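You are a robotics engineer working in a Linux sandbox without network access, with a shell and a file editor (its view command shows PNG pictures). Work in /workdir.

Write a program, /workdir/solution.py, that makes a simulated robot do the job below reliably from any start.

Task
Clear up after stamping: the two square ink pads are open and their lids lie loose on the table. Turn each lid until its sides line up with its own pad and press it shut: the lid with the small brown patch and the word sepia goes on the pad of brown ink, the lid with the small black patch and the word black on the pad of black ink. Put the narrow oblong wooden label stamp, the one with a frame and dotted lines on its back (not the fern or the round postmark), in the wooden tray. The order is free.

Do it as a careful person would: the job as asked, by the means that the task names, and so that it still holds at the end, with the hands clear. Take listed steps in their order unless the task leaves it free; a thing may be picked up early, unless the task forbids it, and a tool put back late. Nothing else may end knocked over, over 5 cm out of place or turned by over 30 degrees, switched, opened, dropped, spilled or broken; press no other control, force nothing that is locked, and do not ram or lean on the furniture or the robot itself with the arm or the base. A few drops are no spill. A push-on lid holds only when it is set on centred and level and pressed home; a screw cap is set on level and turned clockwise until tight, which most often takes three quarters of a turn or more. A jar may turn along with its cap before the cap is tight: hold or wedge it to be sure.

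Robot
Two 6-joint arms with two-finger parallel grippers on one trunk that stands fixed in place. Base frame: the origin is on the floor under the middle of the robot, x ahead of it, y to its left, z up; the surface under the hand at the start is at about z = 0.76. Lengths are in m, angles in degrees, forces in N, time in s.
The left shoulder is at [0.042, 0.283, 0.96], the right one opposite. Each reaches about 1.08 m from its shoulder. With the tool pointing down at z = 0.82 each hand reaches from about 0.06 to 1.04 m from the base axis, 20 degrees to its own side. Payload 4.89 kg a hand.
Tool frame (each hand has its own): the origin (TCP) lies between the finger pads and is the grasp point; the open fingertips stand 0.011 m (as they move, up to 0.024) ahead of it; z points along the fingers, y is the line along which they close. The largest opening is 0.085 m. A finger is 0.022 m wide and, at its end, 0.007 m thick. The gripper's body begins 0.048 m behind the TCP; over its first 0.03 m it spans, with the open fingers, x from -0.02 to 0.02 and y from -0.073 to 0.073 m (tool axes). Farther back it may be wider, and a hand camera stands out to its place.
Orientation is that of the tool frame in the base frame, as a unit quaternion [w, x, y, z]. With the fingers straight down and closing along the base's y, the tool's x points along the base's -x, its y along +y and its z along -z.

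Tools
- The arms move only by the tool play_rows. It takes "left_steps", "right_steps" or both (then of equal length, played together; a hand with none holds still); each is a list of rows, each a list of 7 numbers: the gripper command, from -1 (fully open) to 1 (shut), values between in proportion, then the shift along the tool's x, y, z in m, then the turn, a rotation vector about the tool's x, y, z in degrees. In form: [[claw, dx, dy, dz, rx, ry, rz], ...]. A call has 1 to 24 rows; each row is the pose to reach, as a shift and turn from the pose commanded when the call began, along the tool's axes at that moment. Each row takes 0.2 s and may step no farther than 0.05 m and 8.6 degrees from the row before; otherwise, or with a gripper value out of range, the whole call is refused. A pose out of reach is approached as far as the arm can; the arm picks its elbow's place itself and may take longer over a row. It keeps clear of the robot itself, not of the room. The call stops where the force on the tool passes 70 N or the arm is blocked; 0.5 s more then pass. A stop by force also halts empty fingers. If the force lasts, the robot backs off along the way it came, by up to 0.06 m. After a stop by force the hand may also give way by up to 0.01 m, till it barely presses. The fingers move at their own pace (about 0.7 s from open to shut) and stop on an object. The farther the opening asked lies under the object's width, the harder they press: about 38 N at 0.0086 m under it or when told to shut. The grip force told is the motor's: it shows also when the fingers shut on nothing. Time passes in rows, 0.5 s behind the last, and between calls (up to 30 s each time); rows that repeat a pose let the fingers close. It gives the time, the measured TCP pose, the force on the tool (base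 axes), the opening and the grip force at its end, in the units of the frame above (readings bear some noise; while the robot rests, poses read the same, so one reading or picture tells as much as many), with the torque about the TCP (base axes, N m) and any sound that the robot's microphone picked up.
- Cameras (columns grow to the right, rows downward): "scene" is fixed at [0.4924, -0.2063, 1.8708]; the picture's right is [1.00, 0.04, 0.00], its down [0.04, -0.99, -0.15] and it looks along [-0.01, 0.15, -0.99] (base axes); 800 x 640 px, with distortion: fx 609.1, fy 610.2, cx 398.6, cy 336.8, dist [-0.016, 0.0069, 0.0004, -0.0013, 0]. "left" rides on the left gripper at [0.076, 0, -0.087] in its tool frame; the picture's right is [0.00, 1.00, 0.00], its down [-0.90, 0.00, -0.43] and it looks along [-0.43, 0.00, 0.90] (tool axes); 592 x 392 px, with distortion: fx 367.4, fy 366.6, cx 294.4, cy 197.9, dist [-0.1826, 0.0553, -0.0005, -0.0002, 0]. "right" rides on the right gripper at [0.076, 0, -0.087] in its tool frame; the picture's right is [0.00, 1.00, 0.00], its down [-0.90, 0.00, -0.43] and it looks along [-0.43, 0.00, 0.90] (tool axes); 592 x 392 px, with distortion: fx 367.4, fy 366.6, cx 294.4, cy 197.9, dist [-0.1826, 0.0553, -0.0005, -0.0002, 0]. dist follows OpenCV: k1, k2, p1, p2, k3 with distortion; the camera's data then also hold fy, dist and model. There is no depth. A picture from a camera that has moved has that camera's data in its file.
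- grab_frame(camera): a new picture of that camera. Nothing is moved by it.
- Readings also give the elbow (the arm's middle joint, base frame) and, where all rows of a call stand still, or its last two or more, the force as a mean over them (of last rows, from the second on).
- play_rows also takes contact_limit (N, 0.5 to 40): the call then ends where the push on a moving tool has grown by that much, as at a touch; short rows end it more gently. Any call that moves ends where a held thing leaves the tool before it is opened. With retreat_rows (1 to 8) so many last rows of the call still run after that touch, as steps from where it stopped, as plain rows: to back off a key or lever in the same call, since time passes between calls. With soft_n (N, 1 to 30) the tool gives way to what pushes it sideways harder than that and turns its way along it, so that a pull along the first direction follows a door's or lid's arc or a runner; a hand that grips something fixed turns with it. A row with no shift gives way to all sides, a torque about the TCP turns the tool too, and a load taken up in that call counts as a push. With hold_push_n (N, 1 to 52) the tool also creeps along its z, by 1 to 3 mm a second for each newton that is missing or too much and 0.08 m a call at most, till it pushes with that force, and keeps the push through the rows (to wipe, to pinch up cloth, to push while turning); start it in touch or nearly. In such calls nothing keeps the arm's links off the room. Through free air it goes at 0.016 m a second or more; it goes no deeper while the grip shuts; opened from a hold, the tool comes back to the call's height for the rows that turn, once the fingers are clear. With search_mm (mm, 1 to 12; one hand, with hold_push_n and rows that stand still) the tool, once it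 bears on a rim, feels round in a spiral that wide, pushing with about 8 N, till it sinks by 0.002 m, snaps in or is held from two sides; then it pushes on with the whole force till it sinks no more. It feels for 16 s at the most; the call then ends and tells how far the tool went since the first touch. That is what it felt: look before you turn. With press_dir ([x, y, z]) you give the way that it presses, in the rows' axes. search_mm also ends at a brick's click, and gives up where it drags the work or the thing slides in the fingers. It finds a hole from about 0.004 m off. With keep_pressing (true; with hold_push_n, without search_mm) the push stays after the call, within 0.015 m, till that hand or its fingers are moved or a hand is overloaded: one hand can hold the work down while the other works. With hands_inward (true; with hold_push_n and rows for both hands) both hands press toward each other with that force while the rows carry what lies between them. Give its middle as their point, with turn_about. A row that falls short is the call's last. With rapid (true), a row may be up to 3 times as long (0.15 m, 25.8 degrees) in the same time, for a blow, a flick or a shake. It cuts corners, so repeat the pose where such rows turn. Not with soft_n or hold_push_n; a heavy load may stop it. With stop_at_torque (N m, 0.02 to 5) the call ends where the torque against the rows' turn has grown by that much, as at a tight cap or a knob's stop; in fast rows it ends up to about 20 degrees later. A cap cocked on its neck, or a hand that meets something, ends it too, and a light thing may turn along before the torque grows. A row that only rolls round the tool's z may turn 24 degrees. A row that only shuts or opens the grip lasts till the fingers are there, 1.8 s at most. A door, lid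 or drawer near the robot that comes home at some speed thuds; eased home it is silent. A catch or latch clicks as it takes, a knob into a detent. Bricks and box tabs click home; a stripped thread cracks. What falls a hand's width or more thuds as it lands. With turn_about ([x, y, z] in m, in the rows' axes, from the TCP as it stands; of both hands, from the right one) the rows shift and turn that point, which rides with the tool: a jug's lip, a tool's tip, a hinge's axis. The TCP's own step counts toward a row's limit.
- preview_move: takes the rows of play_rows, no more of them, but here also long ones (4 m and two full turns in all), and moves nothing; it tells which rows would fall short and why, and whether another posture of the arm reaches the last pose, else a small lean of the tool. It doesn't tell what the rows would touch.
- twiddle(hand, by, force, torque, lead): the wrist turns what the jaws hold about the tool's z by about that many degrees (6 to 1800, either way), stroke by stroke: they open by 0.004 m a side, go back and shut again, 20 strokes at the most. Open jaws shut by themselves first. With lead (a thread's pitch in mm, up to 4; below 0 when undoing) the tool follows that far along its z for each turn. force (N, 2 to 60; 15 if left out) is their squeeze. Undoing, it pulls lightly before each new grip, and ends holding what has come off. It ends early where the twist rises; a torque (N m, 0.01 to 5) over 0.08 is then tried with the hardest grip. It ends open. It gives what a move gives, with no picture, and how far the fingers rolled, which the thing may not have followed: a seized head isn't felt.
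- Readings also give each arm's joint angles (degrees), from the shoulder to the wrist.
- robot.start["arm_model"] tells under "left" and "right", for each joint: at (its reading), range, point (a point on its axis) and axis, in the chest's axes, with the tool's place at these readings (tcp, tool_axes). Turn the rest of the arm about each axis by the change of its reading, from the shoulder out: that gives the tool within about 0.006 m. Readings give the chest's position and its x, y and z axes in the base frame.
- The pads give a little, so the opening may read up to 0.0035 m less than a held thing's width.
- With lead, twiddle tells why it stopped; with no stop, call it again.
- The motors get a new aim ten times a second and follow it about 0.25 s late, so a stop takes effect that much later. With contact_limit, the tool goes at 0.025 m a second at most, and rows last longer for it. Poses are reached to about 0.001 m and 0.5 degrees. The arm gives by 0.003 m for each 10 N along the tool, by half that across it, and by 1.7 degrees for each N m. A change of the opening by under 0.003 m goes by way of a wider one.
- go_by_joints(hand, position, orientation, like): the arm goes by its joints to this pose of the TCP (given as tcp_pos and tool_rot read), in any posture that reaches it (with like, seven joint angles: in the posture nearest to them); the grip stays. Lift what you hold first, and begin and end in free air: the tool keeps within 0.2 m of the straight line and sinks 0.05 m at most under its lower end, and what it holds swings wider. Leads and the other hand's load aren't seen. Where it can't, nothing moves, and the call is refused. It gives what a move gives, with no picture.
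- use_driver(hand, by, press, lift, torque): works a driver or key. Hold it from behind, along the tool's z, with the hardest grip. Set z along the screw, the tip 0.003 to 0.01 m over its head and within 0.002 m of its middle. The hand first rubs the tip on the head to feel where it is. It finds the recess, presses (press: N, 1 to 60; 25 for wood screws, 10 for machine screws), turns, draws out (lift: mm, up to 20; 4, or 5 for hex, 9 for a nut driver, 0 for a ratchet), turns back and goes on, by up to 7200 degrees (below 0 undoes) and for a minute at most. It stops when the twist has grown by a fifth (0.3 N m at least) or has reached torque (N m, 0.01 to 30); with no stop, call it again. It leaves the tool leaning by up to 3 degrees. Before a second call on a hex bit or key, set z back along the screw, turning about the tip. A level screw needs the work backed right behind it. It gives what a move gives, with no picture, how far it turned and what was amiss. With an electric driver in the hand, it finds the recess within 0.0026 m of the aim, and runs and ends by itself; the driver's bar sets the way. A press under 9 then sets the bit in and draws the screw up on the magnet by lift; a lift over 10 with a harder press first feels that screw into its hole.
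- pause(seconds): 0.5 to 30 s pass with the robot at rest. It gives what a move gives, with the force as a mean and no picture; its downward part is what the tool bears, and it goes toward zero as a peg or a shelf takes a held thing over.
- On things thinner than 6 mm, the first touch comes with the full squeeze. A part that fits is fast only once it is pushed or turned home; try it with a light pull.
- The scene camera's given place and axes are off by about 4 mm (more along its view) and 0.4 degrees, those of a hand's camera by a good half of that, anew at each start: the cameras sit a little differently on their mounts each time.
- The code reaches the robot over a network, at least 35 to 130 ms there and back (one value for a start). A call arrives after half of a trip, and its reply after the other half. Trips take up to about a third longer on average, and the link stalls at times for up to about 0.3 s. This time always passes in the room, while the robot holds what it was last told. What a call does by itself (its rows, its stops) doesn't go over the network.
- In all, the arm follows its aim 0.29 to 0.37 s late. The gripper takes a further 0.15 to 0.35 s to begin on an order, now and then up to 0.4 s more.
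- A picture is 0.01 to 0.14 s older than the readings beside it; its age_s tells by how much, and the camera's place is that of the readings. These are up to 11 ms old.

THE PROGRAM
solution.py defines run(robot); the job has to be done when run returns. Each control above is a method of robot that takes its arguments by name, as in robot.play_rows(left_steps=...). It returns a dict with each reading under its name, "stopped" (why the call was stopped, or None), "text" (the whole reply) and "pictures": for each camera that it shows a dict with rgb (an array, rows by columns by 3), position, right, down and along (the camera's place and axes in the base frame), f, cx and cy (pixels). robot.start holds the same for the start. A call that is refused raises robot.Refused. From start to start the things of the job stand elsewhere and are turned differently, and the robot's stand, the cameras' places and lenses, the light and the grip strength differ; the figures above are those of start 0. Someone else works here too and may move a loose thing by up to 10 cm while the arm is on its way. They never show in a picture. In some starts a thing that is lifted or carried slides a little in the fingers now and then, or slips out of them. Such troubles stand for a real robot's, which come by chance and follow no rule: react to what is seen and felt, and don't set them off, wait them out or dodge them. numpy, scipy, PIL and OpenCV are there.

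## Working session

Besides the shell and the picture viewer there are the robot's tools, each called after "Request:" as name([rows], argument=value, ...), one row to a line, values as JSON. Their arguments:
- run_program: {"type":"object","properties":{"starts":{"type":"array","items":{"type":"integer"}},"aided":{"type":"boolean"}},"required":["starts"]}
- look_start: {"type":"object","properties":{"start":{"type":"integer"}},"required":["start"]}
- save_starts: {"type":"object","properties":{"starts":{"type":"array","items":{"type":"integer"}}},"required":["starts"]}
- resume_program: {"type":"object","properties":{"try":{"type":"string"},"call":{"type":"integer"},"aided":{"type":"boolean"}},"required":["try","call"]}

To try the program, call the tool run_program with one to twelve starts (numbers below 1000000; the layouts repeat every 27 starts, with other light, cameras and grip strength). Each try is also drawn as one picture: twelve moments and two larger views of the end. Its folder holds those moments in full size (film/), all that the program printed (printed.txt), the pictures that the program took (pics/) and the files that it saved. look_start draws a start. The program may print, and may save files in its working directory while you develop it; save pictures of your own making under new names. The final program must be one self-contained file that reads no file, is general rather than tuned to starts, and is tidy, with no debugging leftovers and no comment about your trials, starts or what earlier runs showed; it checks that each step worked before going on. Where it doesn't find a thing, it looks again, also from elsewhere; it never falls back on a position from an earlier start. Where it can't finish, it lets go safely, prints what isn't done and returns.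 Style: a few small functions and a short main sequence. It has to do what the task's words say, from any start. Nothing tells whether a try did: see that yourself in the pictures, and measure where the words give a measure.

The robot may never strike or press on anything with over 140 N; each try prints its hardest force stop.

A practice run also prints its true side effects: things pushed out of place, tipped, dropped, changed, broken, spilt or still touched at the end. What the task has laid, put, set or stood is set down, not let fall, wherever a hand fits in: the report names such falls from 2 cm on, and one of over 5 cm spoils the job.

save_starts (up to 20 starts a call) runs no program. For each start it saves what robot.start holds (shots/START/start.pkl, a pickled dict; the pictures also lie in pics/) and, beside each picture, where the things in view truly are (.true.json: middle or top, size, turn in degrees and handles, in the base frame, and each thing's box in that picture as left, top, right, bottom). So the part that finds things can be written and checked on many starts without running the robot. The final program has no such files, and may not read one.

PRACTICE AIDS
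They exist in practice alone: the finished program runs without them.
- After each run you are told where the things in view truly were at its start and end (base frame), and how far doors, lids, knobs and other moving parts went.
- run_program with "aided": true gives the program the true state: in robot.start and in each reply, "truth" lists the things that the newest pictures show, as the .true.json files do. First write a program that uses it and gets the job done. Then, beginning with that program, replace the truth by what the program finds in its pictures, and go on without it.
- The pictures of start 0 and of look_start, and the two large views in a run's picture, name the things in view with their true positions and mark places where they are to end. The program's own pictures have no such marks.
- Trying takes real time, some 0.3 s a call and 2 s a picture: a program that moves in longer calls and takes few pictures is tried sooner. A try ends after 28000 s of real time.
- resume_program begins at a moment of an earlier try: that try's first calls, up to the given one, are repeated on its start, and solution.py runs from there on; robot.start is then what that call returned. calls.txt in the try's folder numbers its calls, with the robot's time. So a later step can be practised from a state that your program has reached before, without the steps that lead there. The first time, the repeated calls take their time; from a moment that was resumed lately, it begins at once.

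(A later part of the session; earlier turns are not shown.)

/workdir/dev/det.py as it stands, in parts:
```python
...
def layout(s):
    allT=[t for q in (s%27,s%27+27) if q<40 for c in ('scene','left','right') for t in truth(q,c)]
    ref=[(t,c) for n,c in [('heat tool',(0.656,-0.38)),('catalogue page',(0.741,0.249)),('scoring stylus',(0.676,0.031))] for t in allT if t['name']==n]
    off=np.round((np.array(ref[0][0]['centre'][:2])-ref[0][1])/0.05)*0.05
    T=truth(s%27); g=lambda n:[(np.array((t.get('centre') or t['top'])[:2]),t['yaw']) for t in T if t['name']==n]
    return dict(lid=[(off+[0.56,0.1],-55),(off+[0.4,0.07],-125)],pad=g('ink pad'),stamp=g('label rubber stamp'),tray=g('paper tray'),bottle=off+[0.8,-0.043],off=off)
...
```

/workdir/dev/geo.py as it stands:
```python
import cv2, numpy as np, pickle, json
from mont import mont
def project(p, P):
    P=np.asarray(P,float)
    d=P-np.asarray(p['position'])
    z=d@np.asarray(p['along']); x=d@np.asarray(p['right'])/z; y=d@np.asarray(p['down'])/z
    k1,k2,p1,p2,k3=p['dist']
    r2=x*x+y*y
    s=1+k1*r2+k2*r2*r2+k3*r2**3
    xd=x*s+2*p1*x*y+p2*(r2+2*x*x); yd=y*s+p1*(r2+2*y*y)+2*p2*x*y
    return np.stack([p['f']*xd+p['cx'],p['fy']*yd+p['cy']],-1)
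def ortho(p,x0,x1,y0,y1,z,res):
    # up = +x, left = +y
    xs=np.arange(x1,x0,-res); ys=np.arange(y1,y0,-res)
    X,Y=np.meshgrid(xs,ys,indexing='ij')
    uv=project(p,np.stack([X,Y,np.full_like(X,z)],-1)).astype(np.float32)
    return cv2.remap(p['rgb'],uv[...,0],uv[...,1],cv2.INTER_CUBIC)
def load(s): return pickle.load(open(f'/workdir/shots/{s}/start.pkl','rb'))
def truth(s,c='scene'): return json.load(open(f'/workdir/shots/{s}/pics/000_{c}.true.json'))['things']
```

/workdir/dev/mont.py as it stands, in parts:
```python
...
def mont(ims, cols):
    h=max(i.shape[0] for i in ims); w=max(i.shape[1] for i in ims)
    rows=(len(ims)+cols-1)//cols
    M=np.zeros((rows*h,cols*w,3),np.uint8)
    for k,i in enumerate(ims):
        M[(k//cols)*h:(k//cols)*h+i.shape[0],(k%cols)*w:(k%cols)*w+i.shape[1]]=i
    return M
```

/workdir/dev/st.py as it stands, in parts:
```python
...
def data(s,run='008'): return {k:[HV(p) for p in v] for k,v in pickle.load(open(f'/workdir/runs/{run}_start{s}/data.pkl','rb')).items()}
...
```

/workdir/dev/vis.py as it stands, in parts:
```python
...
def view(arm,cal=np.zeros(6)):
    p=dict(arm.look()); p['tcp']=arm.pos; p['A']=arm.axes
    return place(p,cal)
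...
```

```bash
cd /workdir; cat dev/kin.py; cat dev/det.py; cat dev/det2.py; cat dev/st.py; cat dev/exp5.py
```

```text
from fit import *
DOWN = np.diag([-1.0, 1.0, -1.0])
def tool_axes(yaw, lean=0.0):
    return RZ(yaw) @ DOWN @ Rot.from_euler('y', -lean, degrees=True).as_matrix()
def posture(side,pos,A):
    s=1 if side=='left' else -1
    W=pos-0.242*A[:,2]-np.array([0.06,0.42*s,0.96])
    al=np.arctan2(W[1],W[0])+s*np.arcsin(0.134/np.hypot(*W[:2]))
    d=np.array([np.cos(al),np.sin(al),0]); n=np.array([-d[1],d[0],0])
    z4=np.cross(A[:,2],n); z4/=np.linalg.norm(z4)
    P=W-0.1*z4
    return np.hypot(P@d,P[2]), np.degrees(np.arctan2(-z4@A[:,1],-z4@A[:,0]))
BOX=[((-0.011,0.011),(-0.052,0.052),(-0.025,0.015)),((-0.02,0.02),(-0.075,0.075),(-0.105,-0.025)),((-0.04,0.04),(-0.04,0.04),(-0.30,-0.07)),((0.04,0.105),(-0.018,0.018),(-0.13,-0.07)),((-0.072,-0.03),(-0.025,0.025),(-0.135,-0.085))]
def clear(pos,A,b):
    h=np.linspace(0,0.166,18); r=np.interp(h,[0,0.11,0.12,0.135,0.14,0.166],[0.02,0.02,0.013,0.013,0.005,0.003])
    P=(np.c_[np.tile(b,(18,1)),0.762+h]-pos)@A
    B=np.array(BOX)
    d=np.linalg.norm(np.maximum(np.maximum(B[:,None,:,0]-P,P-B[:,None,:,1]),0),axis=2)-r
    return d.min()
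if __name__=='__main__':
  print(posture('left',np.array([0.5425,0.1227,0.8047]),tool_axes(125,-25)),np.sqrt(.425**2+.392**2+2*.425*.392*np.cos(np.radians(127.7))),138.2)
  for s in range(27):
    T=truth(s); pads=[t for t in T if t['name']=='ink pad']
    ht=[t for t in T if t['name']=='paper tray']
    allT=T+truth(s,'left')+truth(s,'right')+(truth(s+27) if s+27<40 else [])
    ref=[(t,c) for n,c in [('heat tool',(0.656,-0.38)),('catalogue page',(0.741,0.249)),('scoring stylus',(0.676,0.031))] for t in allT if t['name']==n]
    off=np.array(ref[0][0]['centre'][:2])-ref[0][1]; b=np.array([0.8,-0.043])+off
    line=f'{s:2d} '
    for pad in pads:
        c=np.r_[pad['centre'][:2],0.786]; opts=[]
        for k in range(4):
            yaw=(pad['yaw']+90*k+180)%360-180
            for sign in (-1,1):
              for lean in range(0,46,5):
                A=tool_axes(yaw,sign*lean); sp,q7=posture('left',c,A); cl=clear(c,A,b)
                if sp<0.805 and abs(q7)<171 and cl>0.01:
                    if lean or sign<0: opts.append(f'({yaw:.0f},{sign*lean},{cl*1000:.0f})')
                    break
        line+=' '.join(opts)+' | '
    print(line)
import numpy as np, cv2, time
from geo import load, truth, mont, pickle
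from scipy.spatial.transform import Rotation as Rot
np.set_printoptions(precision=3, suppress=True, linewidth=170)
TABLE=0.76
def V(p):
    p=dict(p)
    if 'o' not in p: p['o']=np.asarray(p['position']); p['C']=np.array([p['right'],p['down'],p['along']]).T
    return p
def project(p,P):
    d=(np.asarray(P,float)-p['o'])@p['C']
    z=np.maximum(d[...,2],1e-6); x=np.clip(d[...,0]/z,-2,2); y=np.clip(d[...,1]/z,-2,2)
    k1,k2,p1,p2,k3=p['dist']; r2=x*x+y*y; s=1+k1*r2+k2*r2*r2+k3*r2**3
    return np.stack([p['f']*(x*s+2*p1*x*y+p2*(r2+2*x*x))+p['cx'],p['fy']*(y*s+p1*(r2+2*y*y)+2*p2*x*y)+p['cy']],-1)
def grid(c,half,res,yaw=0):
    n=int(half/res); u=np.arange(-n,n+1)*res
    X,Y=np.meshgrid(u,u); a=np.radians(yaw)
    return np.dstack([c[0]+X*np.cos(a)-Y*np.sin(a),c[1]+X*np.sin(a)+Y*np.cos(a),np.full_like(X,c[2])])
def sample(p,P):
    uv=project(p,P).astype(np.float32)
    return cv2.remap(p['rgb'].astype(np.float32),uv[...,0],uv[...,1],cv2.INTER_LINEAR,borderMode=cv2.BORDER_REPLICATE)
def box(x,y,hx,hy,cx=0,cy=0): return (abs(x-cx)<hx)&(abs(y-cy)<hy)
def paint(kind,x,y):
    if kind=='lid':
        t=np.full(x.shape,0.55); t[box(x,y,37,37)]=0.1; t[box(x,y,31,31)]=0.85; t[box(x,y,7,24,13.5)]=0.55; t[box(x,y,6,25,-3)]=0.65
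        return t,box(x,y,41,41)
    if kind=='pad':
        t=np.full(x.shape,0.65); t[box(x,y,37,37)]=0.1; t[box(x,y,29,29)]=0.3
        return t,box(x,y,44,44)
    if kind=='stamp':
        t=np.full(x.shape,0.55); t[box(x,y,28,17)]=0.9
        for hx,hy,cut,w in ((25,14.3,34.3,0.7),(20.6,11.7,27.6,0.4)):
            t[abs(np.maximum(np.maximum(abs(x)-hx,abs(y)-hy),(abs(x)+abs(y)-cut)*0.707))<w]=0.25
        t[box(x,abs(y),14.5,0.3,0,3.2)]=0.4
        return t,box(x,y,32,21)
    if kind=='tray':
        t=np.full(x.shape,0.45); t[box(x,y,130,75)]=0.95; t[box(x,y,125,70)]=0.6; t[box(x,y,115,60)]=0.8
        return t,box(x,y,142,87)&~box(x,y,105,50)
KIND={'lid':(0.0125,0.06,360),'pad':(0.012,0.064,90),'stamp':(0.025,0.04,180),'tray':(0.03,0.17,180)}
def template(kind,res,yaw,blur):
    n=int(KIND[kind][1]/res); k=int(np.ceil(res/0.0004))|1
    u=(np.arange((2*n+1)*k)-((2*n+1)*k-1)/2)*res/k*1000
    X,Y=np.meshgrid(u,u); a=np.radians(yaw)
    t,m=paint(kind,X*np.cos(a)+Y*np.sin(a),-X*np.sin(a)+Y*np.cos(a))
    t=cv2.resize(t.astype(np.float32),(2*n+1,)*2,interpolation=cv2.INTER_AREA)
    return cv2.GaussianBlur(t,(0,0),blur/res), m[k//2::k,k//2::k].astype(np.float32)
import functools
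template=functools.lru_cache(None)(template)
def search(p,kind,c,half,res,step=6,top=5):
    h,r,sym=KIND[kind]
    P=grid([c[0],c[1],TABLE+h],half+r,res)
    g=np.sqrt(sample(p,P)[...,:2].mean(2))
    blur=round(0.7*(p['o'][2]-TABLE)/p['f'],4)
    yaws=np.arange(0,sym,step)
    S=[]
    for a in yaws:
        t,m=template(kind,res,a,blur)
        S.append(np.nan_to_num(cv2.matchTemplate(g,np.sqrt(t),cv2.TM_CCOEFF_NORMED,mask=m),posinf=0,neginf=0))
    S=np.array(S); B=S.max(0); B[B>1]=0; n=t.shape[0]//2; out=[]
    for _ in range(top):
        i,j=np.unravel_index(B.argmax(),B.shape)
        out.append((B[i,j],P[i+n,j+n],yaws[S[:,i,j].argmax()])); cv2.circle(B,(int(j),int(i)),int(r*0.9/res),0,-1)
    return out
def layout(s):
    allT=[t for q in (s%27,s%27+27) if q<40 for c in ('scene','left','right') for t in truth(q,c)]
    ref=[(t,c) for n,c in [('heat tool',(0.656,-0.38)),('catalogue page',(0.741,0.249)),('scoring stylus',(0.676,0.031))] for t in allT if t['name']==n]
    off=np.round((np.array(ref[0][0]['centre'][:2])-ref[0][1])/0.05)*0.05
    T=truth(s%27); g=lambda n:[(np.array((t.get('centre') or t['top'])[:2]),t['yaw']) for t in T if t['name']==n]
    return dict(lid=[(off+[0.56,0.1],-55),(off+[0.4,0.07],-125)],pad=g('ink pad'),stamp=g('label rubber stamp'),tray=g('paper tray'),bottle=off+[0.8,-0.043],off=off)
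if __name__=='__main__':
    for s in range(40):
        p=V(load(s)['pictures']['scene']); L=layout(s); line=f'{s:2d} '
        for kind,res,step in (('lid',0.003,10),('pad',0.003,10),('stamp',0.002,10),('tray',0.004,4)):
            t0=time.time(); H=search(p,kind,(0.6,0),0.55,res,step,top=6)
            tp=[max([h[0] for h in H if np.linalg.norm(h[1][:2]-c)<0.02]+[0]) for c,_ in L[kind]]
            fp=[h for h in H if all(np.linalg.norm(h[1][:2]-c)>0.02 for c,_ in L[kind])][0]
            line+=f'{kind} '+' '.join(f'{v:.2f}' for v in tp)+f' /{fp[0]:.2f}@{(fp[1][:2]-L["off"]).round(2)}'+('!' if min(tp)<fp[0] else ' ')+' | '
        print(line,flush=True)
from st import *
def inside(x,y,hx,hy): return (abs(x)<hx)&(abs(y)<hy)
def lid(x,y):
    return np.select([inside(x+12.6,y-22,3,4.5),inside(x-13.5,y,6.5,24),inside(x+1,y,5,25),inside(x,y,31,31),inside(x,y,37,37)],[0.2,0.5,0.62,0.8,0.1],0.5)
def pad(x,y): return np.select([inside(x,y,29,29),inside(x,y,37,37)],[0.28,0.1],0.55)
def stamp(x,y):
    ring=np.maximum(np.maximum(abs(x)-25,abs(y)-14.3),(abs(x)+abs(y)-34.3)*0.7)
    inner=np.maximum(np.maximum(abs(x)-20.6,abs(y)-11.7),(abs(x)+abs(y)-27.6)*0.7)
    return np.select([(abs(ring)<0.7)|(abs(inner)<0.4)|inside(x,abs(y)-3.2,14.5,0.3),inside(x,y,28,17)],[0.25,0.8],0.45)
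def tray(x,y): return np.select([inside(x,y,115,62),inside(x,y,122,68),inside(x,y,127,73)],[0.7,0.5,0.8],0.4)
K={'lid':(lid,0.7725,(40,40),360,6,0.02),'pad':(pad,0.773,(42,42),90,6,0.03),'stamp':(stamp,0.785,(30,19),180,5,0.004),'tray':(tray,0.79,(137,83),180,2,0.008)}
def band(im,lo,hi):
    im=cv2.GaussianBlur(im,(0,0),lo) if lo>0.3 else im
    return im-cv2.GaussianBlur(im,(0,0),hi)
def search2(p,kind,c,radius,cell,top=5,eps=0.03):
    fn,z,size,sym,step,wide=K[kind]
    n=(np.array(size)/1000/cell).astype(int); m=int(3*wide/cell)
    ax=[(np.arange((2*(k+m)+1)*5)-((2*(k+m)+1)*5-1)/2)*cell*200 for k in n]
    t=cv2.resize(fn(*np.meshgrid(*ax)).astype(np.float32),None,fx=0.2,fy=0.2,interpolation=cv2.INTER_AREA)
    px=(p['o'][2]-z)/p['f']
    t=np.log(cv2.GaussianBlur(t,(0,0),0.7*px/cell)+0.03); t=(t-cv2.GaussianBlur(t,(0,0),wide/cell))[m:-m,m:-m]; t=t-t.mean()
    P=grid([c[0],c[1],z],radius+np.hypot(*size)/1000,cell)
    g=np.log(sample(p,P)[...,:2].mean(2)/255+0.03); g=g-cv2.GaussianBlur(g,(0,0),wide/cell)
    yaws=np.arange(0,sym,step); S=[]
    for a in yaws:
        M=cv2.getRotationMatrix2D((len(g)//2,)*2,float(a),1)
        r=cv2.warpAffine(g,M,g.shape)
        var=cv2.blur(r*r,t.shape[::-1])-cv2.blur(r,t.shape[::-1])**2
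        s=cv2.filter2D(r,-1,t/t.size/t.std())/np.sqrt(var+eps**2)
        S.append(cv2.warpAffine(s,M,g.shape,flags=cv2.WARP_INVERSE_MAP|cv2.INTER_LINEAR))
    S=np.array(S); B=S.max(0)*(np.linalg.norm(P[...,:2]-c[:2],axis=2)<radius); out=[]
    for _ in range(top):
        i,j=np.unravel_index(B.argmax(),B.shape)
        out.append((B[i,j],P[i,j],yaws[S[:,i,j].argmax()])); B[np.linalg.norm(P-P[i,j],axis=2)<size[1]*0.0015]=0
    return out
def rep(kind,H,L,need=None):
    tp=[max([h[0] for h in H if np.linalg.norm(h[1][:2]-c)<0.02]+[0]) for c,_ in L[kind]]
    fp=[h for h in H if all(np.linalg.norm(h[1][:2]-c)>0.02 for c,_ in L[kind])][0]
    return tp,fp[0],(fp[1][:2]-L['off']).round(2)
if __name__=='__main__':
    for s in (2,6,10,21):
        D=data(s); L=layout(s)
        for kind,tag,cell in (('lid','lid',0.002),('lid','pad',0.002),('pad','pad',0.002),('pad','pad2',0.002),('pad','lid2',0.002),('stamp','stamp',0.001),('stamp','stamp_near',0.001),('stamp','pad2',0.001),('tray','tray',0.003),('tray','pad',0.003)):
            p=D[tag][0]; c=p['o']+p['C'][:,2]*(0.77-p['o'][2])/p['C'][2,2]
            t0=time.time(); tp,fp,w=rep(kind,search2(p,kind,c,0.22,cell),L); print(f'{kind}/{tag}',np.round(tp,2),f'{fp:.2f}',end=' | ')
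        print()
    R={k:[] for k in K}
    for s in range(40):
        p=V(load(s)['pictures']['scene']); L=layout(s)
        for kind,cell in (('lid',0.003),('pad',0.003),('stamp',0.002),('tray',0.004)):
            tp,fp,w=rep(kind,search2(p,kind,np.array([0.55,0]),0.6,cell,top=6),L); R[kind].append((s,min(tp),fp,w))
    for k,v in R.items():
        print(k,'true',np.sort([x[1] for x in v])[[0,1,2,5,20]],'false',np.sort([x[2] for x in v])[[-1,-3,20]],'bad',[(x[0],round(float(x[1]),2),round(float(x[2]),2),x[3].tolist()) for x in v if x[1]<x[2]])
from det import *
import sys
MOUNT=np.array([0.0758,0,-0.0873])
def HV(p):
    p=dict(p); p['o']=p['tcp']+p['A']@MOUNT; p['C']=np.array([p['right'],p['down'],p['along']]).T; return p
def data(s,run='008'): return {k:[HV(p) for p in v] for k,v in pickle.load(open(f'/workdir/runs/{run}_start{s}/data.pkl','rb')).items()}
def heights(ref,other,c,res=0.001,half=0.27):
    b=other['o']-ref['o']; yaw=np.degrees(np.arctan2(b[1],b[0]))
    P=grid([c[0],c[1],TABLE],half,res,yaw)
    ims=[]
    for p in (ref,other):
        im=sample(p,P); g=np.sqrt(im/255)*255
        ims.append(g.astype(np.uint8))
    sg=cv2.StereoSGBM_create(minDisparity=-4,numDisparities=48,blockSize=5,P1=8*75,P2=48*75,disp12MaxDiff=1,preFilterCap=31,uniquenessRatio=10,speckleWindowSize=80,speckleRange=1,mode=cv2.STEREO_SGBM_MODE_HH)
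    d=sg.compute(*ims)/16*res
    B=np.linalg.norm(b); H=ref['o'][2]-TABLE
    h=np.where(d>-0.004,H*d/(B+d),np.nan).astype(np.float32)
    Q=grid([c[0],c[1],TABLE],half,res,0); a=np.radians(yaw)
    M=cv2.getRotationMatrix2D((P.shape[0]//2,)*2,-yaw,1)
    return cv2.warpAffine(h,M,h.shape,flags=cv2.INTER_NEAREST,borderValue=np.nan),Q
def col(h):
    im=cv2.applyColorMap((np.sqrt(np.clip(np.nan_to_num(h),0,0.17)/0.17)*255).astype(np.uint8),cv2.COLORMAP_TURBO); im[np.isnan(h)]=128; return im
if __name__=='__main__':
  ims=[]
  for s in (2,6,10):
    D=data(s); v=D['pad']; c=layout(s)['pad'][1][0]
    hs=[heights(v[0],o,c) for o in v[1:]]; Q=hs[0][1]; hs=[h for h,_ in hs]
    ims.append(sample(v[0],Q).astype(np.uint8)[...,::-1])
    ims.append(col(hs[0]))
    ims.append(col(np.where(abs(hs[0]-hs[1])<0.01,(hs[0]+hs[1])/2,np.nan)))
    ims.append(col(np.where(abs(hs[2]-hs[3])<0.01,(hs[2]+hs[3])/2,np.nan)))
  cv2.imwrite('m0.png',mont([i[60:480,60:480] for i in ims],4))
import pickle
def run(robot):
    T=robot.start['truth']; g=lambda n:[np.array(t.get('centre') or t['top']) for t in T if t['name']==n]
    ref=[(t,c) for n,c in [('heat tool',(0.656,-0.38)),('catalogue page',(0.741,0.249)),('scoring stylus',(0.676,0.031))] for t in T if t['name']==n]
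    off=np.r_[np.round((np.array(ref[0][0]['centre'][:2])-ref[0][1])/0.05)*0.05,0]
    L,R=Arm(robot,'left'),Arm(robot,'right'); D={}
    def mv(a,p,A):
        r=a.move(p,A)
        if r['stopped'] or np.linalg.norm(a.pos-p)>0.005: print('SHORT',a.side,p,a.pos,r['stopped'],r[a.side+'_joint angles'])
        return r
    def shot(a,tag,r):
        p=a.look(); p['truth']=r['truth']; D.setdefault(tag,[]).append(p)
    def cross(a,tag,c,dist,dirs):
        p,A=viewpoint(a,c,dist,margin=0.05)
        shot(a,tag,mv(a,p,A))
        for d in dirs: shot(a,tag,mv(a,p+0.05*np.array(d),A))
    full=[[0.42,0.91,0],[-0.42,-0.91,0],[0.91,-0.42,0],[-0.91,0.42,0]]
    mv(L,np.array([0.5,0.45,1.1]),tool_axes(0))
    cross(R,'stamp',g('label rubber stamp')[0],0.42,full[:2])
    p,A=viewpoint(R,g('label rubber stamp')[0],0.2); shot(R,'stamp_near',mv(R,p,A)); mv(R,R.pos+0.15*UP,A)
    cross(R,'tray',g('paper tray')[0],0.42,[])
    mv(R,np.array([0.45,-0.35,1.1]),tool_axes(0))
    cross(L,'lid',off+[0.4,0.07,0.772],0.42,full[:2])
    c=off+[0.56,0.1,0.7735]
    cross(L,'lid2',c,0.42,[])
    for dy,lean,h in [(-90,0,0.2),(-90,-25,0.07),(0,15,0.08),(90,-25,0.07),(90,0,0.2)]:
        A=tool_axes(dy,lean); shot(L,'cal',mv(L,c-h*A[:,2]-(0.04*A[:,0] if h>0.1 else 0.015*A[:,0]),A))
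    mv(L,L.pos+0.1*UP,L.axes)
    pads=g('ink pad')
    cross(L,'pad',pads[1],0.44,full)
    cross(L,'pad2',pads[0],0.33,[])
    pickle.dump(D,open('data.pkl','wb'))
```

View /workdir/start0/pics/000_scene.png

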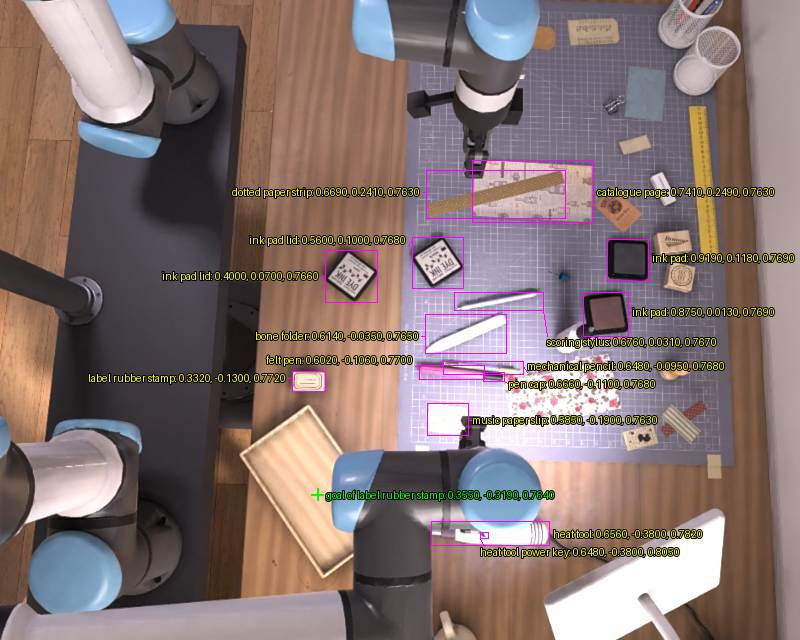

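```bash
cd /workdir; cat dev/geo.py | head -60; cat dev/mont.py; cat dev/fit.py | head -30; python -c "
import pickle
d=pickle.load(open('shots/0/start.pkl','rb'));print(d['arm_model']['left']);print(d.keys())"; cat shots/0/pics/*scene.true.json | python -c "
import json,sys
for t in json.load(sys.stdin): print({k:v for k,v in t.items() if k!='box'})" | cut -c1-230
```

```text
import cv2, numpy as np, pickle, json
from mont import mont
def project(p, P):
    P=np.asarray(P,float)
    d=P-np.asarray(p['position'])
    z=d@np.asarray(p['along']); x=d@np.asarray(p['right'])/z; y=d@np.asarray(p['down'])/z
    k1,k2,p1,p2,k3=p['dist']
    r2=x*x+y*y
    s=1+k1*r2+k2*r2*r2+k3*r2**3
    xd=x*s+2*p1*x*y+p2*(r2+2*x*x); yd=y*s+p1*(r2+2*y*y)+2*p2*x*y
    return np.stack([p['f']*xd+p['cx'],p['fy']*yd+p['cy']],-1)
def ortho(p,x0,x1,y0,y1,z,res):
    # up = +x, left = +y
    xs=np.arange(x1,x0,-res); ys=np.arange(y1,y0,-res)
    X,Y=np.meshgrid(xs,ys,indexing='ij')
    uv=project(p,np.stack([X,Y,np.full_like(X,z)],-1)).astype(np.float32)
    return cv2.remap(p['rgb'],uv[...,0],uv[...,1],cv2.INTER_CUBIC)
def load(s): return pickle.load(open(f'/workdir/shots/{s}/start.pkl','rb'))
def truth(s,c='scene'): return json.load(open(f'/workdir/shots/{s}/pics/000_{c}.true.json'))['things']
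import cv2, numpy as np, sys
def mont(ims, cols):
    h=max(i.shape[0] for i in ims); w=max(i.shape[1] for i in ims)
    rows=(len(ims)+cols-1)//cols
    M=np.zeros((rows*h,cols*w,3),np.uint8)
    for k,i in enumerate(ims):
        M[(k//cols)*h:(k//cols)*h+i.shape[0],(k%cols)*w:(k%cols)*w+i.shape[1]]=i
    return M
from geo import *
from scipy.spatial.transform import Rotation as Rot
from scipy.optimize import least_squares
from scipy.ndimage import gaussian_filter1d
np.set_printoptions(precision=4, suppress=True, linewidth=150)
def sample(p,img,P):
    uv=project(p,P)
    from scipy.ndimage import map_coordinates
    return map_coordinates(img,[uv[...,1],uv[...,0]],order=1,cval=np.nan)
NORM=np.array([[1,0,0],[0,1,0],[-1,0,0],[0,-1,0.]])
def edges(p,c,R,half,w,n=24):
    g=p['rgb'].astype(float).mean(2)
    t=np.linspace(-0.8,0.8,n)*half; s=np.linspace(-w,w,81)
    N=np.repeat(NORM,n,0); T=np.cross([0,0,1],N)
    B=N*half+T*np.tile(t,4)[:,None]
    prof=sample(p,g,c+(B[:,None]+N[:,None]*s[:,None])@R.T)
    px=np.linalg.norm(c-p['position'])/p['f']
    d=-gaussian_filter1d(prof,0.7*px/(s[1]-s[0]),axis=1,order=1,mode='nearest')
    ok=np.isfinite(d).all(1); d=np.nan_to_num(d)
    k=d.argmax(1); m=d.max(1,keepdims=True)
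    wt=np.clip(d-0.5*m,0,None)*(np.abs(s-s[k][:,None])<2.5*px)
    off=(wt*s).sum(1)/(wt.sum(1)+1e-12)
    E=c+(B+N*off[:,None])@R.T
    return (E-p['position'])[ok],N[ok]
def resid(o,rays,N,c,R,half):
    t=((c-o)@R[:,2])/(rays@R[:,2])
    return (((o+rays*t[:,None]-c)@R)*N).sum(1)-half
def RZ(a): return Rot.from_euler('z',a,degrees=True).as_matrix()
def fit(p,c,yaw,half,ws=(0.005,0.002,0.0015)):
    x=np.r_[c,yaw]
{'at': [7.69, 10.37, 0.0, 95.57, 105.96, 89.98, 7.69], 'range': [[-170.0, 170.0], [-95.0, 112.0], [0.0, 0.0], [2.0, 164.0], [-66.0, 273.0], [-170.0, 170.0], [-175.0, 175.0]], 'point': [[0.06, 0.42, 0.0], [0.0415, 0.2832, 0.0], [0.0415, 0.2832, 0.0], [0.1349, 0.4028, 0.4181], [0.5084, 0.3524, 0.3104], [0.4915, 0.2266, 0.3104], [0.5906, 0.2131, 0.2104]], 'axis': [[0.0, 0.0, -1.0], [0.1337, 0.991, 0.0], [0.0, 0.0, 0.0], [0.1337, 0.991, 0.0], [-0.1337, -0.991, 0.0], [0.991, -0.1337, 0.0003], [-0.0003, 0.0003, 1.0]], 'slides': [False, False, False, False, False, False, False], 'tcp': [0.5906, 0.2131, 0.0684], 'tool_axes': [[-1.0, 0.0, -0.0003], [0.0, 1.0, -0.0003], [0.0003, -0.0003, -1.0]]}
dict_keys(['stopped', 'text', 'time_s', 'left_tcp_pos', 'left_tool_rot', 'left_ft_force', 'left_ft_torque', 'left_finger_gap', 'left_grasp_force', 'left_joint angles', 'left_elbow', 'right_tcp_pos', 'right_tool_rot', 'right_ft_force', 'right_ft_torque', 'right_finger_gap', 'right_grasp_force', 'right_joint angles', 'right_elbow', 'chest position', 'chest axes', 'pictures', 'arm_model'])Traceback (most recent call last):
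  File "<string>", line 3, in <module>
    for t in json.load(sys.stdin): print({k:v for k,v in t.items() if k!='box'})
                                                         ^^^^^^^
AttributeError: 'str' object has no attribute 'items'
```

```bash
cd /workdir/dev; cat > t1.py <<'E'
from st import *
ims=[]
for s in (2,21):
    D=data(s)
    for t in ('stamp_near','pad'):
        ims.append(D[t][0]['rgb'][...,::-1])
cv2.imwrite('m0.png',mont(ims,2))
E
python t1.py
```

```text
(no output)
```

View /workdir/dev/m0.png

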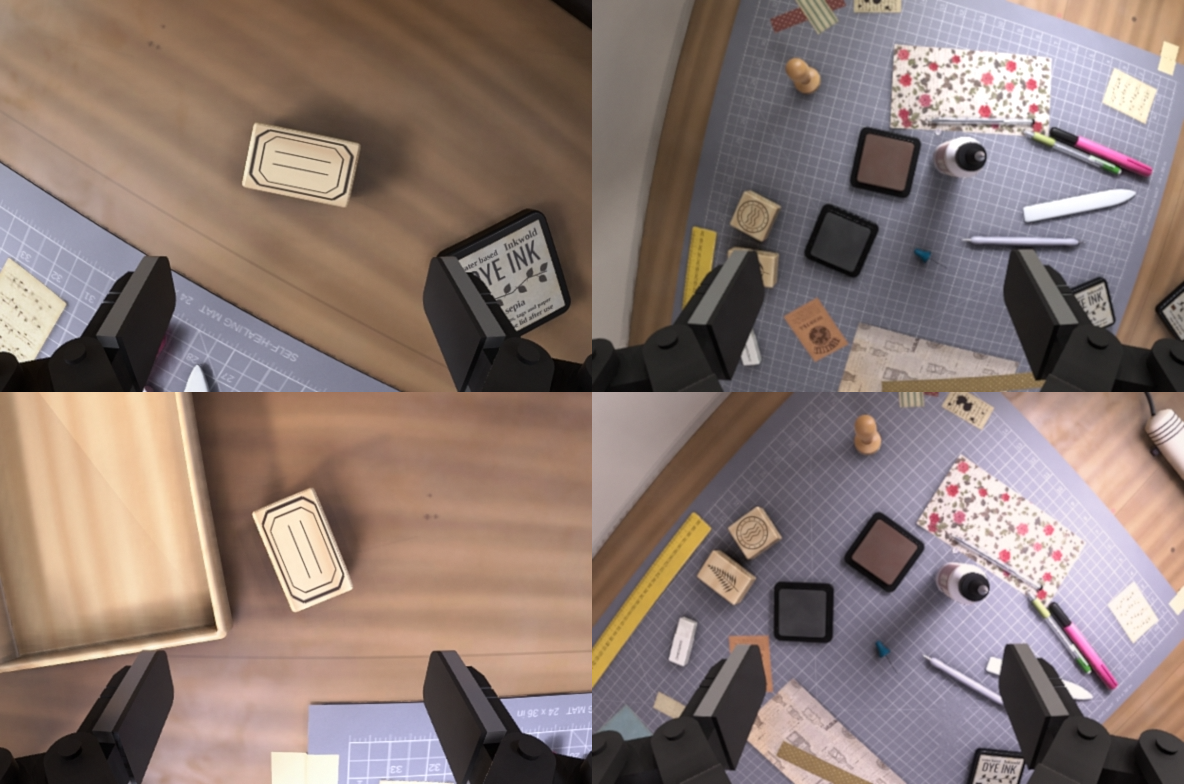

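```bash
cd /workdir; ls runs/008_start21 runs/008_start21/film | head -40; cat runs/008_start21/calls.txt | head -8; cat runs/008_start21/pics/$(ls runs/008_start21/pics | grep json | head -4 | tail -1) | cut -c1-600
```

```text
runs/008_start21:
calls.txt
data.pkl
film
film.png
pics
printed.txt
solution.py

runs/008_start21/film:
00_0s.png
01_6s.png
02_13s.png
03_13s.png
04_21s.png
05_27s.png
06_32s.png
07_41s.png
08_48s.png
09_48s.png
10_54s.png
11_57s.png
1 3.0 s play_rows
2 4.8 s play_rows
3 4.9 s grab_frame
4 6.2 s play_rows
5 6.3 s grab_frame
6 7.8 s play_rows
7 7.9 s grab_frame
8 10.5 s play_rows
{"position": [0.4078, -0.2103, 1.1908], "right": [0.0001, 1.0, -0.0033], "down": [0.9952, 0.0002, 0.0982], "along": [0.0982, -0.0033, -0.9952], "f": 367.4, "cx": 294.4, "cy": 197.9, "fy": 366.6, "dist": [-0.1826, 0.0553, -0.0005, -0.0002, 0], "model": "radial", "age_s": 0.038}
```

View /workdir/runs/008_start21/film.png

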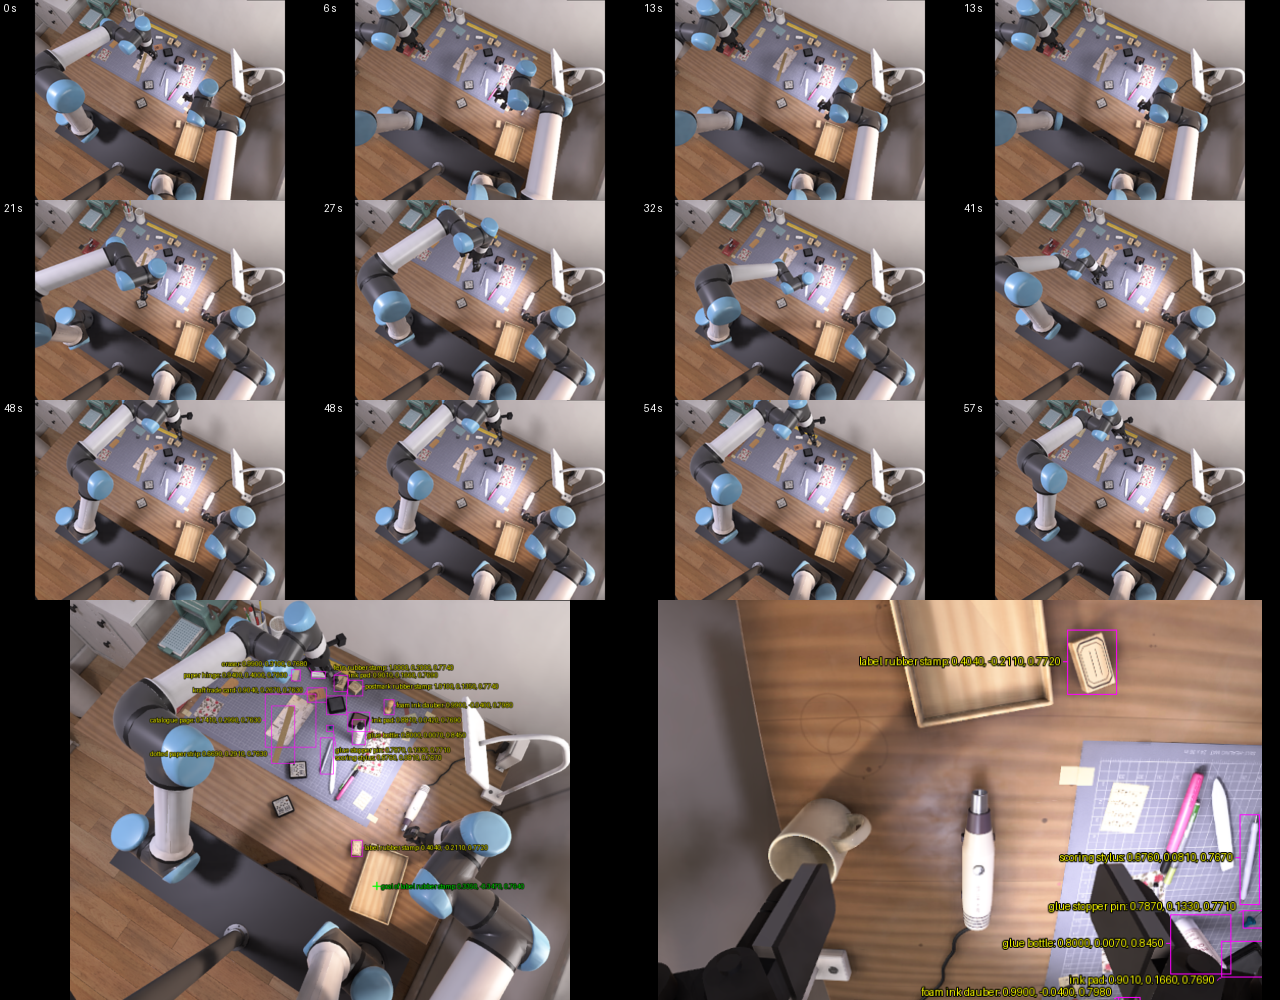

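```bash
cd /workdir/dev; cat > main.py <<'E'
"""Put the label stamp in the tray and press each lid onto its own ink pad."""
import itertools
from collections import namedtuple

import cv2
import numpy as np
from scipy.ndimage import gaussian_filter1d
from scipy.optimize import least_squares
from scipy.spatial.transform import Rotation

TABLE = 0.76
ORIGIN, UP, LEVEL = np.zeros(3), np.array([0.0, 0.0, 1.0]), np.eye(3)
DOWNWARD = np.diag([-1.0, 1.0, -1.0])
CAMERA = np.array([0.0758, 0.0, -0.0873])
CAMERA_PITCH = 25.5
OPEN = 0.085
CLEAR_HEIGHT = TABLE + 0.23
ZONES = {"left": np.array([[0.2, -0.15], [1.0, 0.4]]), "right": np.array([[0.1, -0.55], [0.6, 0.3]])}
HAND = np.array([[(-0.02, -0.075, -0.105), (0.02, 0.075, -0.025)],   # knuckles
                 [(-0.04, -0.04, -0.3), (0.04, 0.04, -0.07)],        # body
                 [(0.04, -0.018, -0.13), (0.105, 0.018, -0.07)],     # camera
                 [(-0.072, -0.025, -0.135), (-0.03, 0.025, -0.085)],  # plug
                 [(-0.06, -0.06, -0.3), (0.06, 0.06, -0.18)]])       # wrist


class Trouble(Exception):
    """A step did not work."""


def require(condition, complaint):
    if not condition:
        raise Trouble(complaint)


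# Geometry

class Pose(namedtuple("Pose", "pos axes")):
    def outer(self, points):
        return self.pos + np.asarray(points) @ self.axes.T

    def inner(self, points):
        return (np.asarray(points) - self.pos) @ self.axes

    def __mul__(self, other):
        return Pose(self.outer(other.pos), self.axes @ other.axes)

    def inverse(self):
        return Pose(self.inner(ORIGIN), self.axes.T)

    def shifted(self, shift):
        return Pose(self.pos + shift, self.axes)

    def nudged(self, change):
        return self * Pose(change[:3] / 1000, turn(change[3:]))


def turn(vector):
    return Rotation.from_rotvec(vector, degrees=True).as_matrix()


def tool_axes(yaw, lean=0.0):
    return turn(yaw * UP) @ DOWNWARD @ turn([0, -lean, 0])


def heading(vector):
    return np.degrees(np.arctan2(vector[1], vector[0]))


def distance(a, b):
    return np.linalg.norm(a[..., :2] - b[..., :2], axis=-1)


def grid(pose, reach, cell):
    xs, ys = (np.arange(-n, n + 1) * cell for n in (np.broadcast_to(reach, 2) / cell).astype(int))
    return pose.outer(np.dstack(np.meshgrid(xs, ys, 0)))


# Pictures

class Picture:
    def __init__(self, data, camera=None):
        self.data, self.rgb = data, data["rgb"].astype(np.float32)
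        axes = np.column_stack([data["right"], data["down"], data["along"]])
        self.camera = Pose(np.array(data["position"] if camera is None else camera), axes)

    def pixels(self, points):
        rays = self.camera.inner(points)
        flat = np.clip(rays[..., :2] / np.maximum(rays[..., 2:], 1e-3), -1.5, 1.5)
        k1, k2, p1, p2, k3 = self.data["dist"]
        r2 = (flat ** 2).sum(-1, keepdims=True)
        flat = flat * (1 + r2 * (k1 + r2 * (k2 + r2 * k3)) + 2 * flat @ [[p2], [p1]]) + r2 * [p2, p1]
        return flat * [self.data["f"], self.data["fy"]] + [self.data["cx"], self.data["cy"]]

    def colours(self, points):
        """Colours at a sheet of points in the base frame, NaN where it is out of view."""
        return cv2.remap(self.rgb, self.pixels(points).astype(np.float32), None, cv2.INTER_LINEAR,
                         borderValue=(np.nan,) * 3)

    def pixel_size(self, point):
        return np.linalg.norm(point - self.camera.pos) / self.data["f"]


def within(x, y, half_x, half_y):
    return (abs(x) < half_x) & (abs(y) < half_y)


def lid_shade(x, y):
    return np.select([within(x + 12.6, y - 22, 3, 4.5), within(x - 13.5, y, 6.5, 24), within(x + 1, y, 5, 25),
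                      within(x, y, 31, 31), within(x, y, 37, 37)], [0.2, 0.5, 0.62, 0.8, 0.1], 0.5)


def pad_shade(x, y):
    return np.select([within(x, y, 29, 29), within(x, y, 37, 37)], [0.28, 0.1], 0.55)


def stamp_shade(x, y):
    outer, inner = (np.max([abs(x) - a, abs(y) - b, (abs(x) + abs(y) - c) * 0.7], axis=0)
                    for a, b, c in ((25, 14.3, 34.3), (20.6, 11.7, 27.6)))
    lines = (abs(outer) < 0.7) | (abs(inner) < 0.4) | within(x, abs(y) - 3.2, 14.5, 0.3)
    return np.select([lines, within(x, y, 28, 17)], [0.25, 0.8], 0.45)


def tray_shade(x, y):
    return np.select([within(x, y, 115, 62), within(x, y, 122, 68), within(x, y, 127, 73)], [0.7, 0.5, 0.8], 0.4)


# A thing's pose is that of the middle of its top. face: half the side of the light square on it.
Kind = namedtuple("Kind", "name size shade period least_match face")
LID = Kind("lid", np.array([0.074, 0.074, 0.0115]), lid_shade, 360, 0.6, 0.0308)
PAD = Kind("pad", np.array([0.076, 0.076, 0.0135]), pad_shade, 90, 0.45, 0.0292)
STAMP = Kind("label stamp", np.array([0.056, 0.034, 0.025]), stamp_shade, 180, 0.4, None)
TRAY = Kind("tray", np.array([0.254, 0.146, 0.03]), tray_shade, 180, 0.4, None)
WIDE = 8


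def contrast(image, spread):
    image = np.log(image + 0.03).astype(np.float32)
    seen = np.isfinite(image)
    mean, share = (cv2.GaussianBlur(layer, (0, 0), spread) for layer in (np.nan_to_num(image), np.float32(seen)))
    return np.nan_to_num(image - mean / (share + 1e-6))


def template(kind, cell, pixel, spread):
    points = grid(Pose(ORIGIN, LEVEL), 0.55 * kind.size[:2] + 20 * cell, cell / 5) * 1000
    shade = cv2.GaussianBlur(kind.shade(points[..., 0], points[..., 1]), (0, 0), 3.5 * pixel / cell)
    middle, half = np.array(shade.shape) // 2, (0.55 * kind.size[1::-1] / cell).astype(int) * 5
    shade = contrast(shade, 5 * spread)[tuple(slice(m - h, m + h + 1, 5) for m, h in zip(middle, half))]
    return (shade - shade.mean()) / shade.std() / shade.size


def matches(picture, kind, centre, radius):
    """Yield the match and pose of what looks most like this kind of thing round the centre, best first."""
    centre = np.r_[centre[:2], TABLE + kind.size[2]]
    pixel = picture.pixel_size(centre)
    cell = max(pixel, kind.size[1] / 40)
    pattern = template(kind, cell, pixel, WIDE)
    points = grid(Pose(centre, LEVEL), radius + 0.7 * kind.size[0], cell)
    image = contrast(picture.colours(points).mean(2) / 255, WIDE)
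    best, best_yaw = np.zeros((2,) + image.shape)
    for yaw in range(0, kind.period, 3):
        matrix = cv2.getRotationMatrix2D((len(image) // 2,) * 2, yaw, 1)
        turned = cv2.warpAffine(image, matrix, image.shape)
        variance = cv2.blur(turned ** 2, pattern.shape[::-1]) - cv2.blur(turned, pattern.shape[::-1]) ** 2
        match = cv2.filter2D(turned, -1, pattern) / np.sqrt(variance + 0.001)
        match = cv2.warpAffine(match, cv2.invertAffineTransform(matrix), image.shape)
        best_yaw[match > best] = yaw
        best = np.maximum(best, match)
    best[distance(points, centre) > radius] = 0
    while best.any():
        at = np.unravel_index(best.argmax(), best.shape)
        yield best[at], Pose(points[at], turn(best_yaw[at] * UP))
        best[distance(points, points[at]) < 0.8 * kind.size[1]] = 0
E
cat > t1.py <<'E'
import main as M, numpy as np, itertools, time, sys, pickle
from det import layout, load
np.set_printoptions(precision=2, suppress=True, linewidth=170)
def HP(p): return M.Picture(p,p['tcp']+p['A']@M.CAMERA)
def data(s): return {k:[HP(p) for p in v] for k,v in pickle.load(open(f'/workdir/runs/008_start{s}/data.pkl','rb')).items()}
KI={'lid':M.LID,'pad':M.PAD,'stamp':M.STAMP,'tray':M.TRAY}
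def rep(k,H,L,tol=0.03):
    tp=[max([h[0] for h in H if M.distance(h[1].pos,c)<tol]+[0]) for c,_ in L[k]]
    fp=[h for h in H if all(M.distance(h[1].pos,c)>tol for c,_ in L[k])]
    return tp,fp[0][0] if fp else 0,(fp[0][1].pos[:2]-L['off']).round(2) if fp else None
if __name__=='__main__':
  for M.WIDE in (3,6):
    print('WIDE',M.WIDE)
    for s in (2,6,10,21):
        D=data(s); L=layout(s)
        for k,tag in (('lid','lid'),('lid','pad2'),('pad','pad2'),('pad','lid2'),('stamp','stamp'),('stamp','stamp_near'),('stamp','pad2'),('tray','tray'),('tray','pad')):
            p=D[tag][0]; o,C=p.camera; c=o+C[:,2]*(0.77-o[2])/C[2,2]
            tp,fp,w=rep(k,list(itertools.islice(M.matches(p,KI[k],c,0.17),5)),L); print(f'{k}/{tag}',np.round(tp,2),f'{fp:.2f}',end=' | ')
        print()
    R={k:[] for k in KI}; t0=time.time()
    for s in range(0,40,2):
        p=M.Picture(load(s)['pictures']['scene']); L=layout(s)
        for k in KI:
            z=M.ZONES['left' if k in('lid','pad') else 'right']
            H=[h for h in itertools.islice(M.matches(p,KI[k],z.mean(0),0.49),30) if (h[1].pos[:2]>z[0]).all() and (h[1].pos[:2]<z[1]).all()]
            tp,fp,w=rep(k,H,L); R[k].append((s,min(tp),fp,w))
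    for k,v in R.items():
        print(k,'true',np.sort([x[1] for x in v])[[0,1,2,5,10]],'false',np.sort([x[2] for x in v])[[-1,-3,10]],'bad',[(x[0],round(float(x[1]),2),round(float(x[2]),2),x[3].tolist()) for x in v if x[1]<x[2]])
    print(time.time()-t0)
E
python t1.py
```

```text
Still running in the background as job /tmp/bash_jobs.1000/20dbbbc40c22 (pid 1970).
```

```bash
cat /tmp/bash_jobs.1000/20dbbbc40c22/stdout /tmp/bash_jobs.1000/20dbbbc40c22/stderr; top -bn1 | head -12
```

```text
top - 16:43:50 up 57 min,  0 users,  load average: 1.13, 1.05, 0.76
Tasks: 75 total, 2 running, 73 sleep, 0 d-sleep, 0 stopped, 0 zombie
%Cpu(s): 60.5 us,  7.0 sy,  0.0 ni, 32.6 id,  0.0 wa,  0.0 hi,  0.0 si,  0.0 st 
MiB Mem :   3987.3 total,   3596.8 free,    429.6 used,    168.2 buff/cache     
MiB Swap:      0.0 total,      0.0 free,      0.0 used.   3557.6 avail Mem 

  PID USER      PR  NI    VIRT    RES    SHR S  %CPU  %MEM     TIME+ COMMAND
 1974 agent     20   0  673668 205068  55028 R 125.4   5.0  11:02.05 python3.13
    1 root      10 -10   67484  13008   9936 S   0.0   0.3   0:20.47 process_a+
    2 root      20   0       0      0      0 S   0.0   0.0   0:00.00 kthreadd
    3 root      20   0       0      0      0 S   0.0   0.0   0:00.00 pool_work+
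    4 root       0 -20       0      0      0 I   0.0   0.0   0:00.00 kworker/R+
```

```bash
sleep 20; cat /tmp/bash_jobs.1000/20dbbbc40c22/stdout; kill -- -$(cat /tmp/bash_jobs.1000/20dbbbc40c22/pid); cd /workdir/dev; cat > t2.py <<'E'
from t1 import *
import cProfile, pstats
p=M.Picture(load(0)['pictures']['scene'])
pr=cProfile.Profile(); pr.enable()
H=list(itertools.islice(M.matches(p,M.LID,np.array([0.6,0.12]),0.49),30))
pr.disable(); pstats.Stats(pr).sort_stats('tottime').print_stats(8)
E
python t2.py | tail -16 | cut -c1-150
```

```text
WIDE 3
lid/lid [0.84 0.8 ] 0.46 | lid/pad2 [0 0] 0.70 | pad/pad2 [0.84 0.67] 0.39 | pad/lid2 [0 0] 0.65 | stamp/stamp [0.59] 0.24 | stamp/stamp_near [0.63] 0.28 | stamp/pad2 [0] 0.28 | tray/tray [0.45] 0.22 | tray/pad [0] 0.14 | 
lid/lid [0.8  0.79] 0.47 | lid/pad2 [0 0] 0.76 | pad/pad2 [0.89 0.61] 0.38 | pad/lid2 [0 0] 0.59 | stamp/stamp [0.56] 0.24 | stamp/stamp_near [0.52] 0.23 | stamp/pad2 [0] 0.34 | tray/tray [0.46] 0.25 | tray/pad [0] 0.16 | 
lid/lid [0.73 0.81] 0.41 | lid/pad2 [0 0] 0.71 | pad/pad2 [0.87 0.72] 0.39 | pad/lid2 [0 0] 0.62 | stamp/stamp [0.54] 0.23 | stamp/stamp_near [0.64] 0.29 | stamp/pad2 [0] 0.31 | tray/tray [0.51] 0.20 | tray/pad [0] 0.15 | 
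lid/lid [0.82 0.78] 0.46 | lid/pad2 [0 0] 0.61 | pad/pad2 [0.75 0.66] 0.37 | pad/lid2 [0 0] 0.66 | stamp/stamp [0.57] 0.24 | stamp/stamp_near [0.69] 0.29 | stamp/pad2 [0] 0.24 | tray/tray [0.44] 0.22 | tray/pad [0] 0.15 | 
lid true [0.73 0.74 0.75 0.78 0.79] false [0.75 0.71 0.64] bad []
pad true [0.6  0.65 0.67 0.69 0.73] false [0.67 0.63 0.57] bad []
stamp true [0.37 0.39 0.39 0.41 0.46] false [0.45 0.4  0.36] bad [(22, 0.39, 0.45, [0.52, -0.29])]
tray true [0.   0.   0.31 0.37 0.41] false [0.38 0.37 0.31] bad [(14, 0.36, 0.37, [0.38, -0.56]), (24, 0.0, 0.26, [0.41, -0.15]), (26, 0.0, 0.32, [0.31, -0.35]), (32, 0.31, 0.31, [0.31, -0.09])]
252.0864462852478
WIDE 6
lid/lid [0.86 0.82] 0.48 | lid/pad2 [0 0] 0.68 | pad/pad2 [0.88 0.7 ] 0.39 | pad/lid2 [0 0] 0.63 | stamp/stamp [0.58] 0.25 | stamp/stamp_near [0.61] 0.26 | stamp/pad2 [0] 0.26 | tray/tray [0.52] 0.23 | tray/pad [0] 0.22 | 
lid/lid [0.83 0.81] 0.49 | lid/pad2 [0 0] 0.77 | pad/pad2 [0.91 0.63] 0.39 | pad/lid2 [0 0] 0.58 | stamp/stamp [0.56] 0.24 | stamp/stamp_near [0.51] 0.23 | stamp/pad2 [0] 0.30 | tray/tray [0.42] 0.29 | tray/pad [0] 0.21 | 
lid/lid [0.78 0.85] 0.40 | lid/pad2 [0 0] 0.73 | pad/pad2 [0.89 0.77] 0.40 | pad/lid2 [0 0] 0.62 | stamp/stamp [0.5] 0.27 | stamp/stamp_near [0.59] 0.23 | stamp/pad2 [0] 0.29 | tray/tray [0.54] 0.21 | tray/pad [0] 0.21 | 
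lid/lid [0.85 0.82] 0.48 | lid/pad2 [0 0] 0.63 | pad/pad2 [0.81 0.71] 0.37 | pad/lid2 [0 0] 0.66 | stamp/stamp [0.53] 0.25 | stamp/stamp_near [0.65] 0.28 | stamp/pad2 [0] 0.23 | tray/tray [0.47] 0.19 | tray/pad [0] 0.22 | 
lid true [0.77 0.77 0.78 0.81 0.83] false [0.77 0.73 0.66] bad []
pad true [0.66 0.67 0.69 0.72 0.75] false [0.64 0.58 0.53] bad []
stamp true [0.4  0.44 0.45 0.56 0.6 ] false [0.65 0.6  0.48] bad [(12, 0.6, 0.65, [0.54, -0.26]), (22, 0.53, 0.53, [0.64, -0.17])]
tray true [0.   0.   0.32 0.39 0.44] false [0.45 0.44 0.35] bad [(0, 0.0, 0.35, [0.36, -0.23]), (6, 0.39, 0.44, [0.31, -0.5]), (8, 0.44, 0.44, [0.31, -0.11]), (14, 0.41, 0.45, [0.38, -0.56]), (22, 0.36, 0.43, [0.31, -0.26]), (26, 0.0, 0.35, [0.21, -0.59])]
252.38788175582886
         1925 function calls in 6.734 seconds

   Ordered by: internal time
   List reduced from 106 to 8 due to restriction <8>

   ncalls  tottime  percall  cumtime  percall filename:lineno(function)
      120    3.398    0.028    3.398    0.028 {filter2D}
      240    0.849    0.004    0.849    0.004 {warpAffine}
       31    0.659    0.021    6.734    0.217 /workdir/dev/main.py:151(matches)
       65    0.470    0.007    0.470    0.007 {method 'reduce' of 'numpy.ufunc' objects}
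      240    0.401    0.002    0.401    0.002 {blur}
       30    0.390    0.013    1.073    0.036 /workdir/dev/main.py:69(distance)
        1    0.077    0.077    0.111    0.111 /workdir/dev/main.py:86(pixels)

bash: kill: (-1970) - No such process
```

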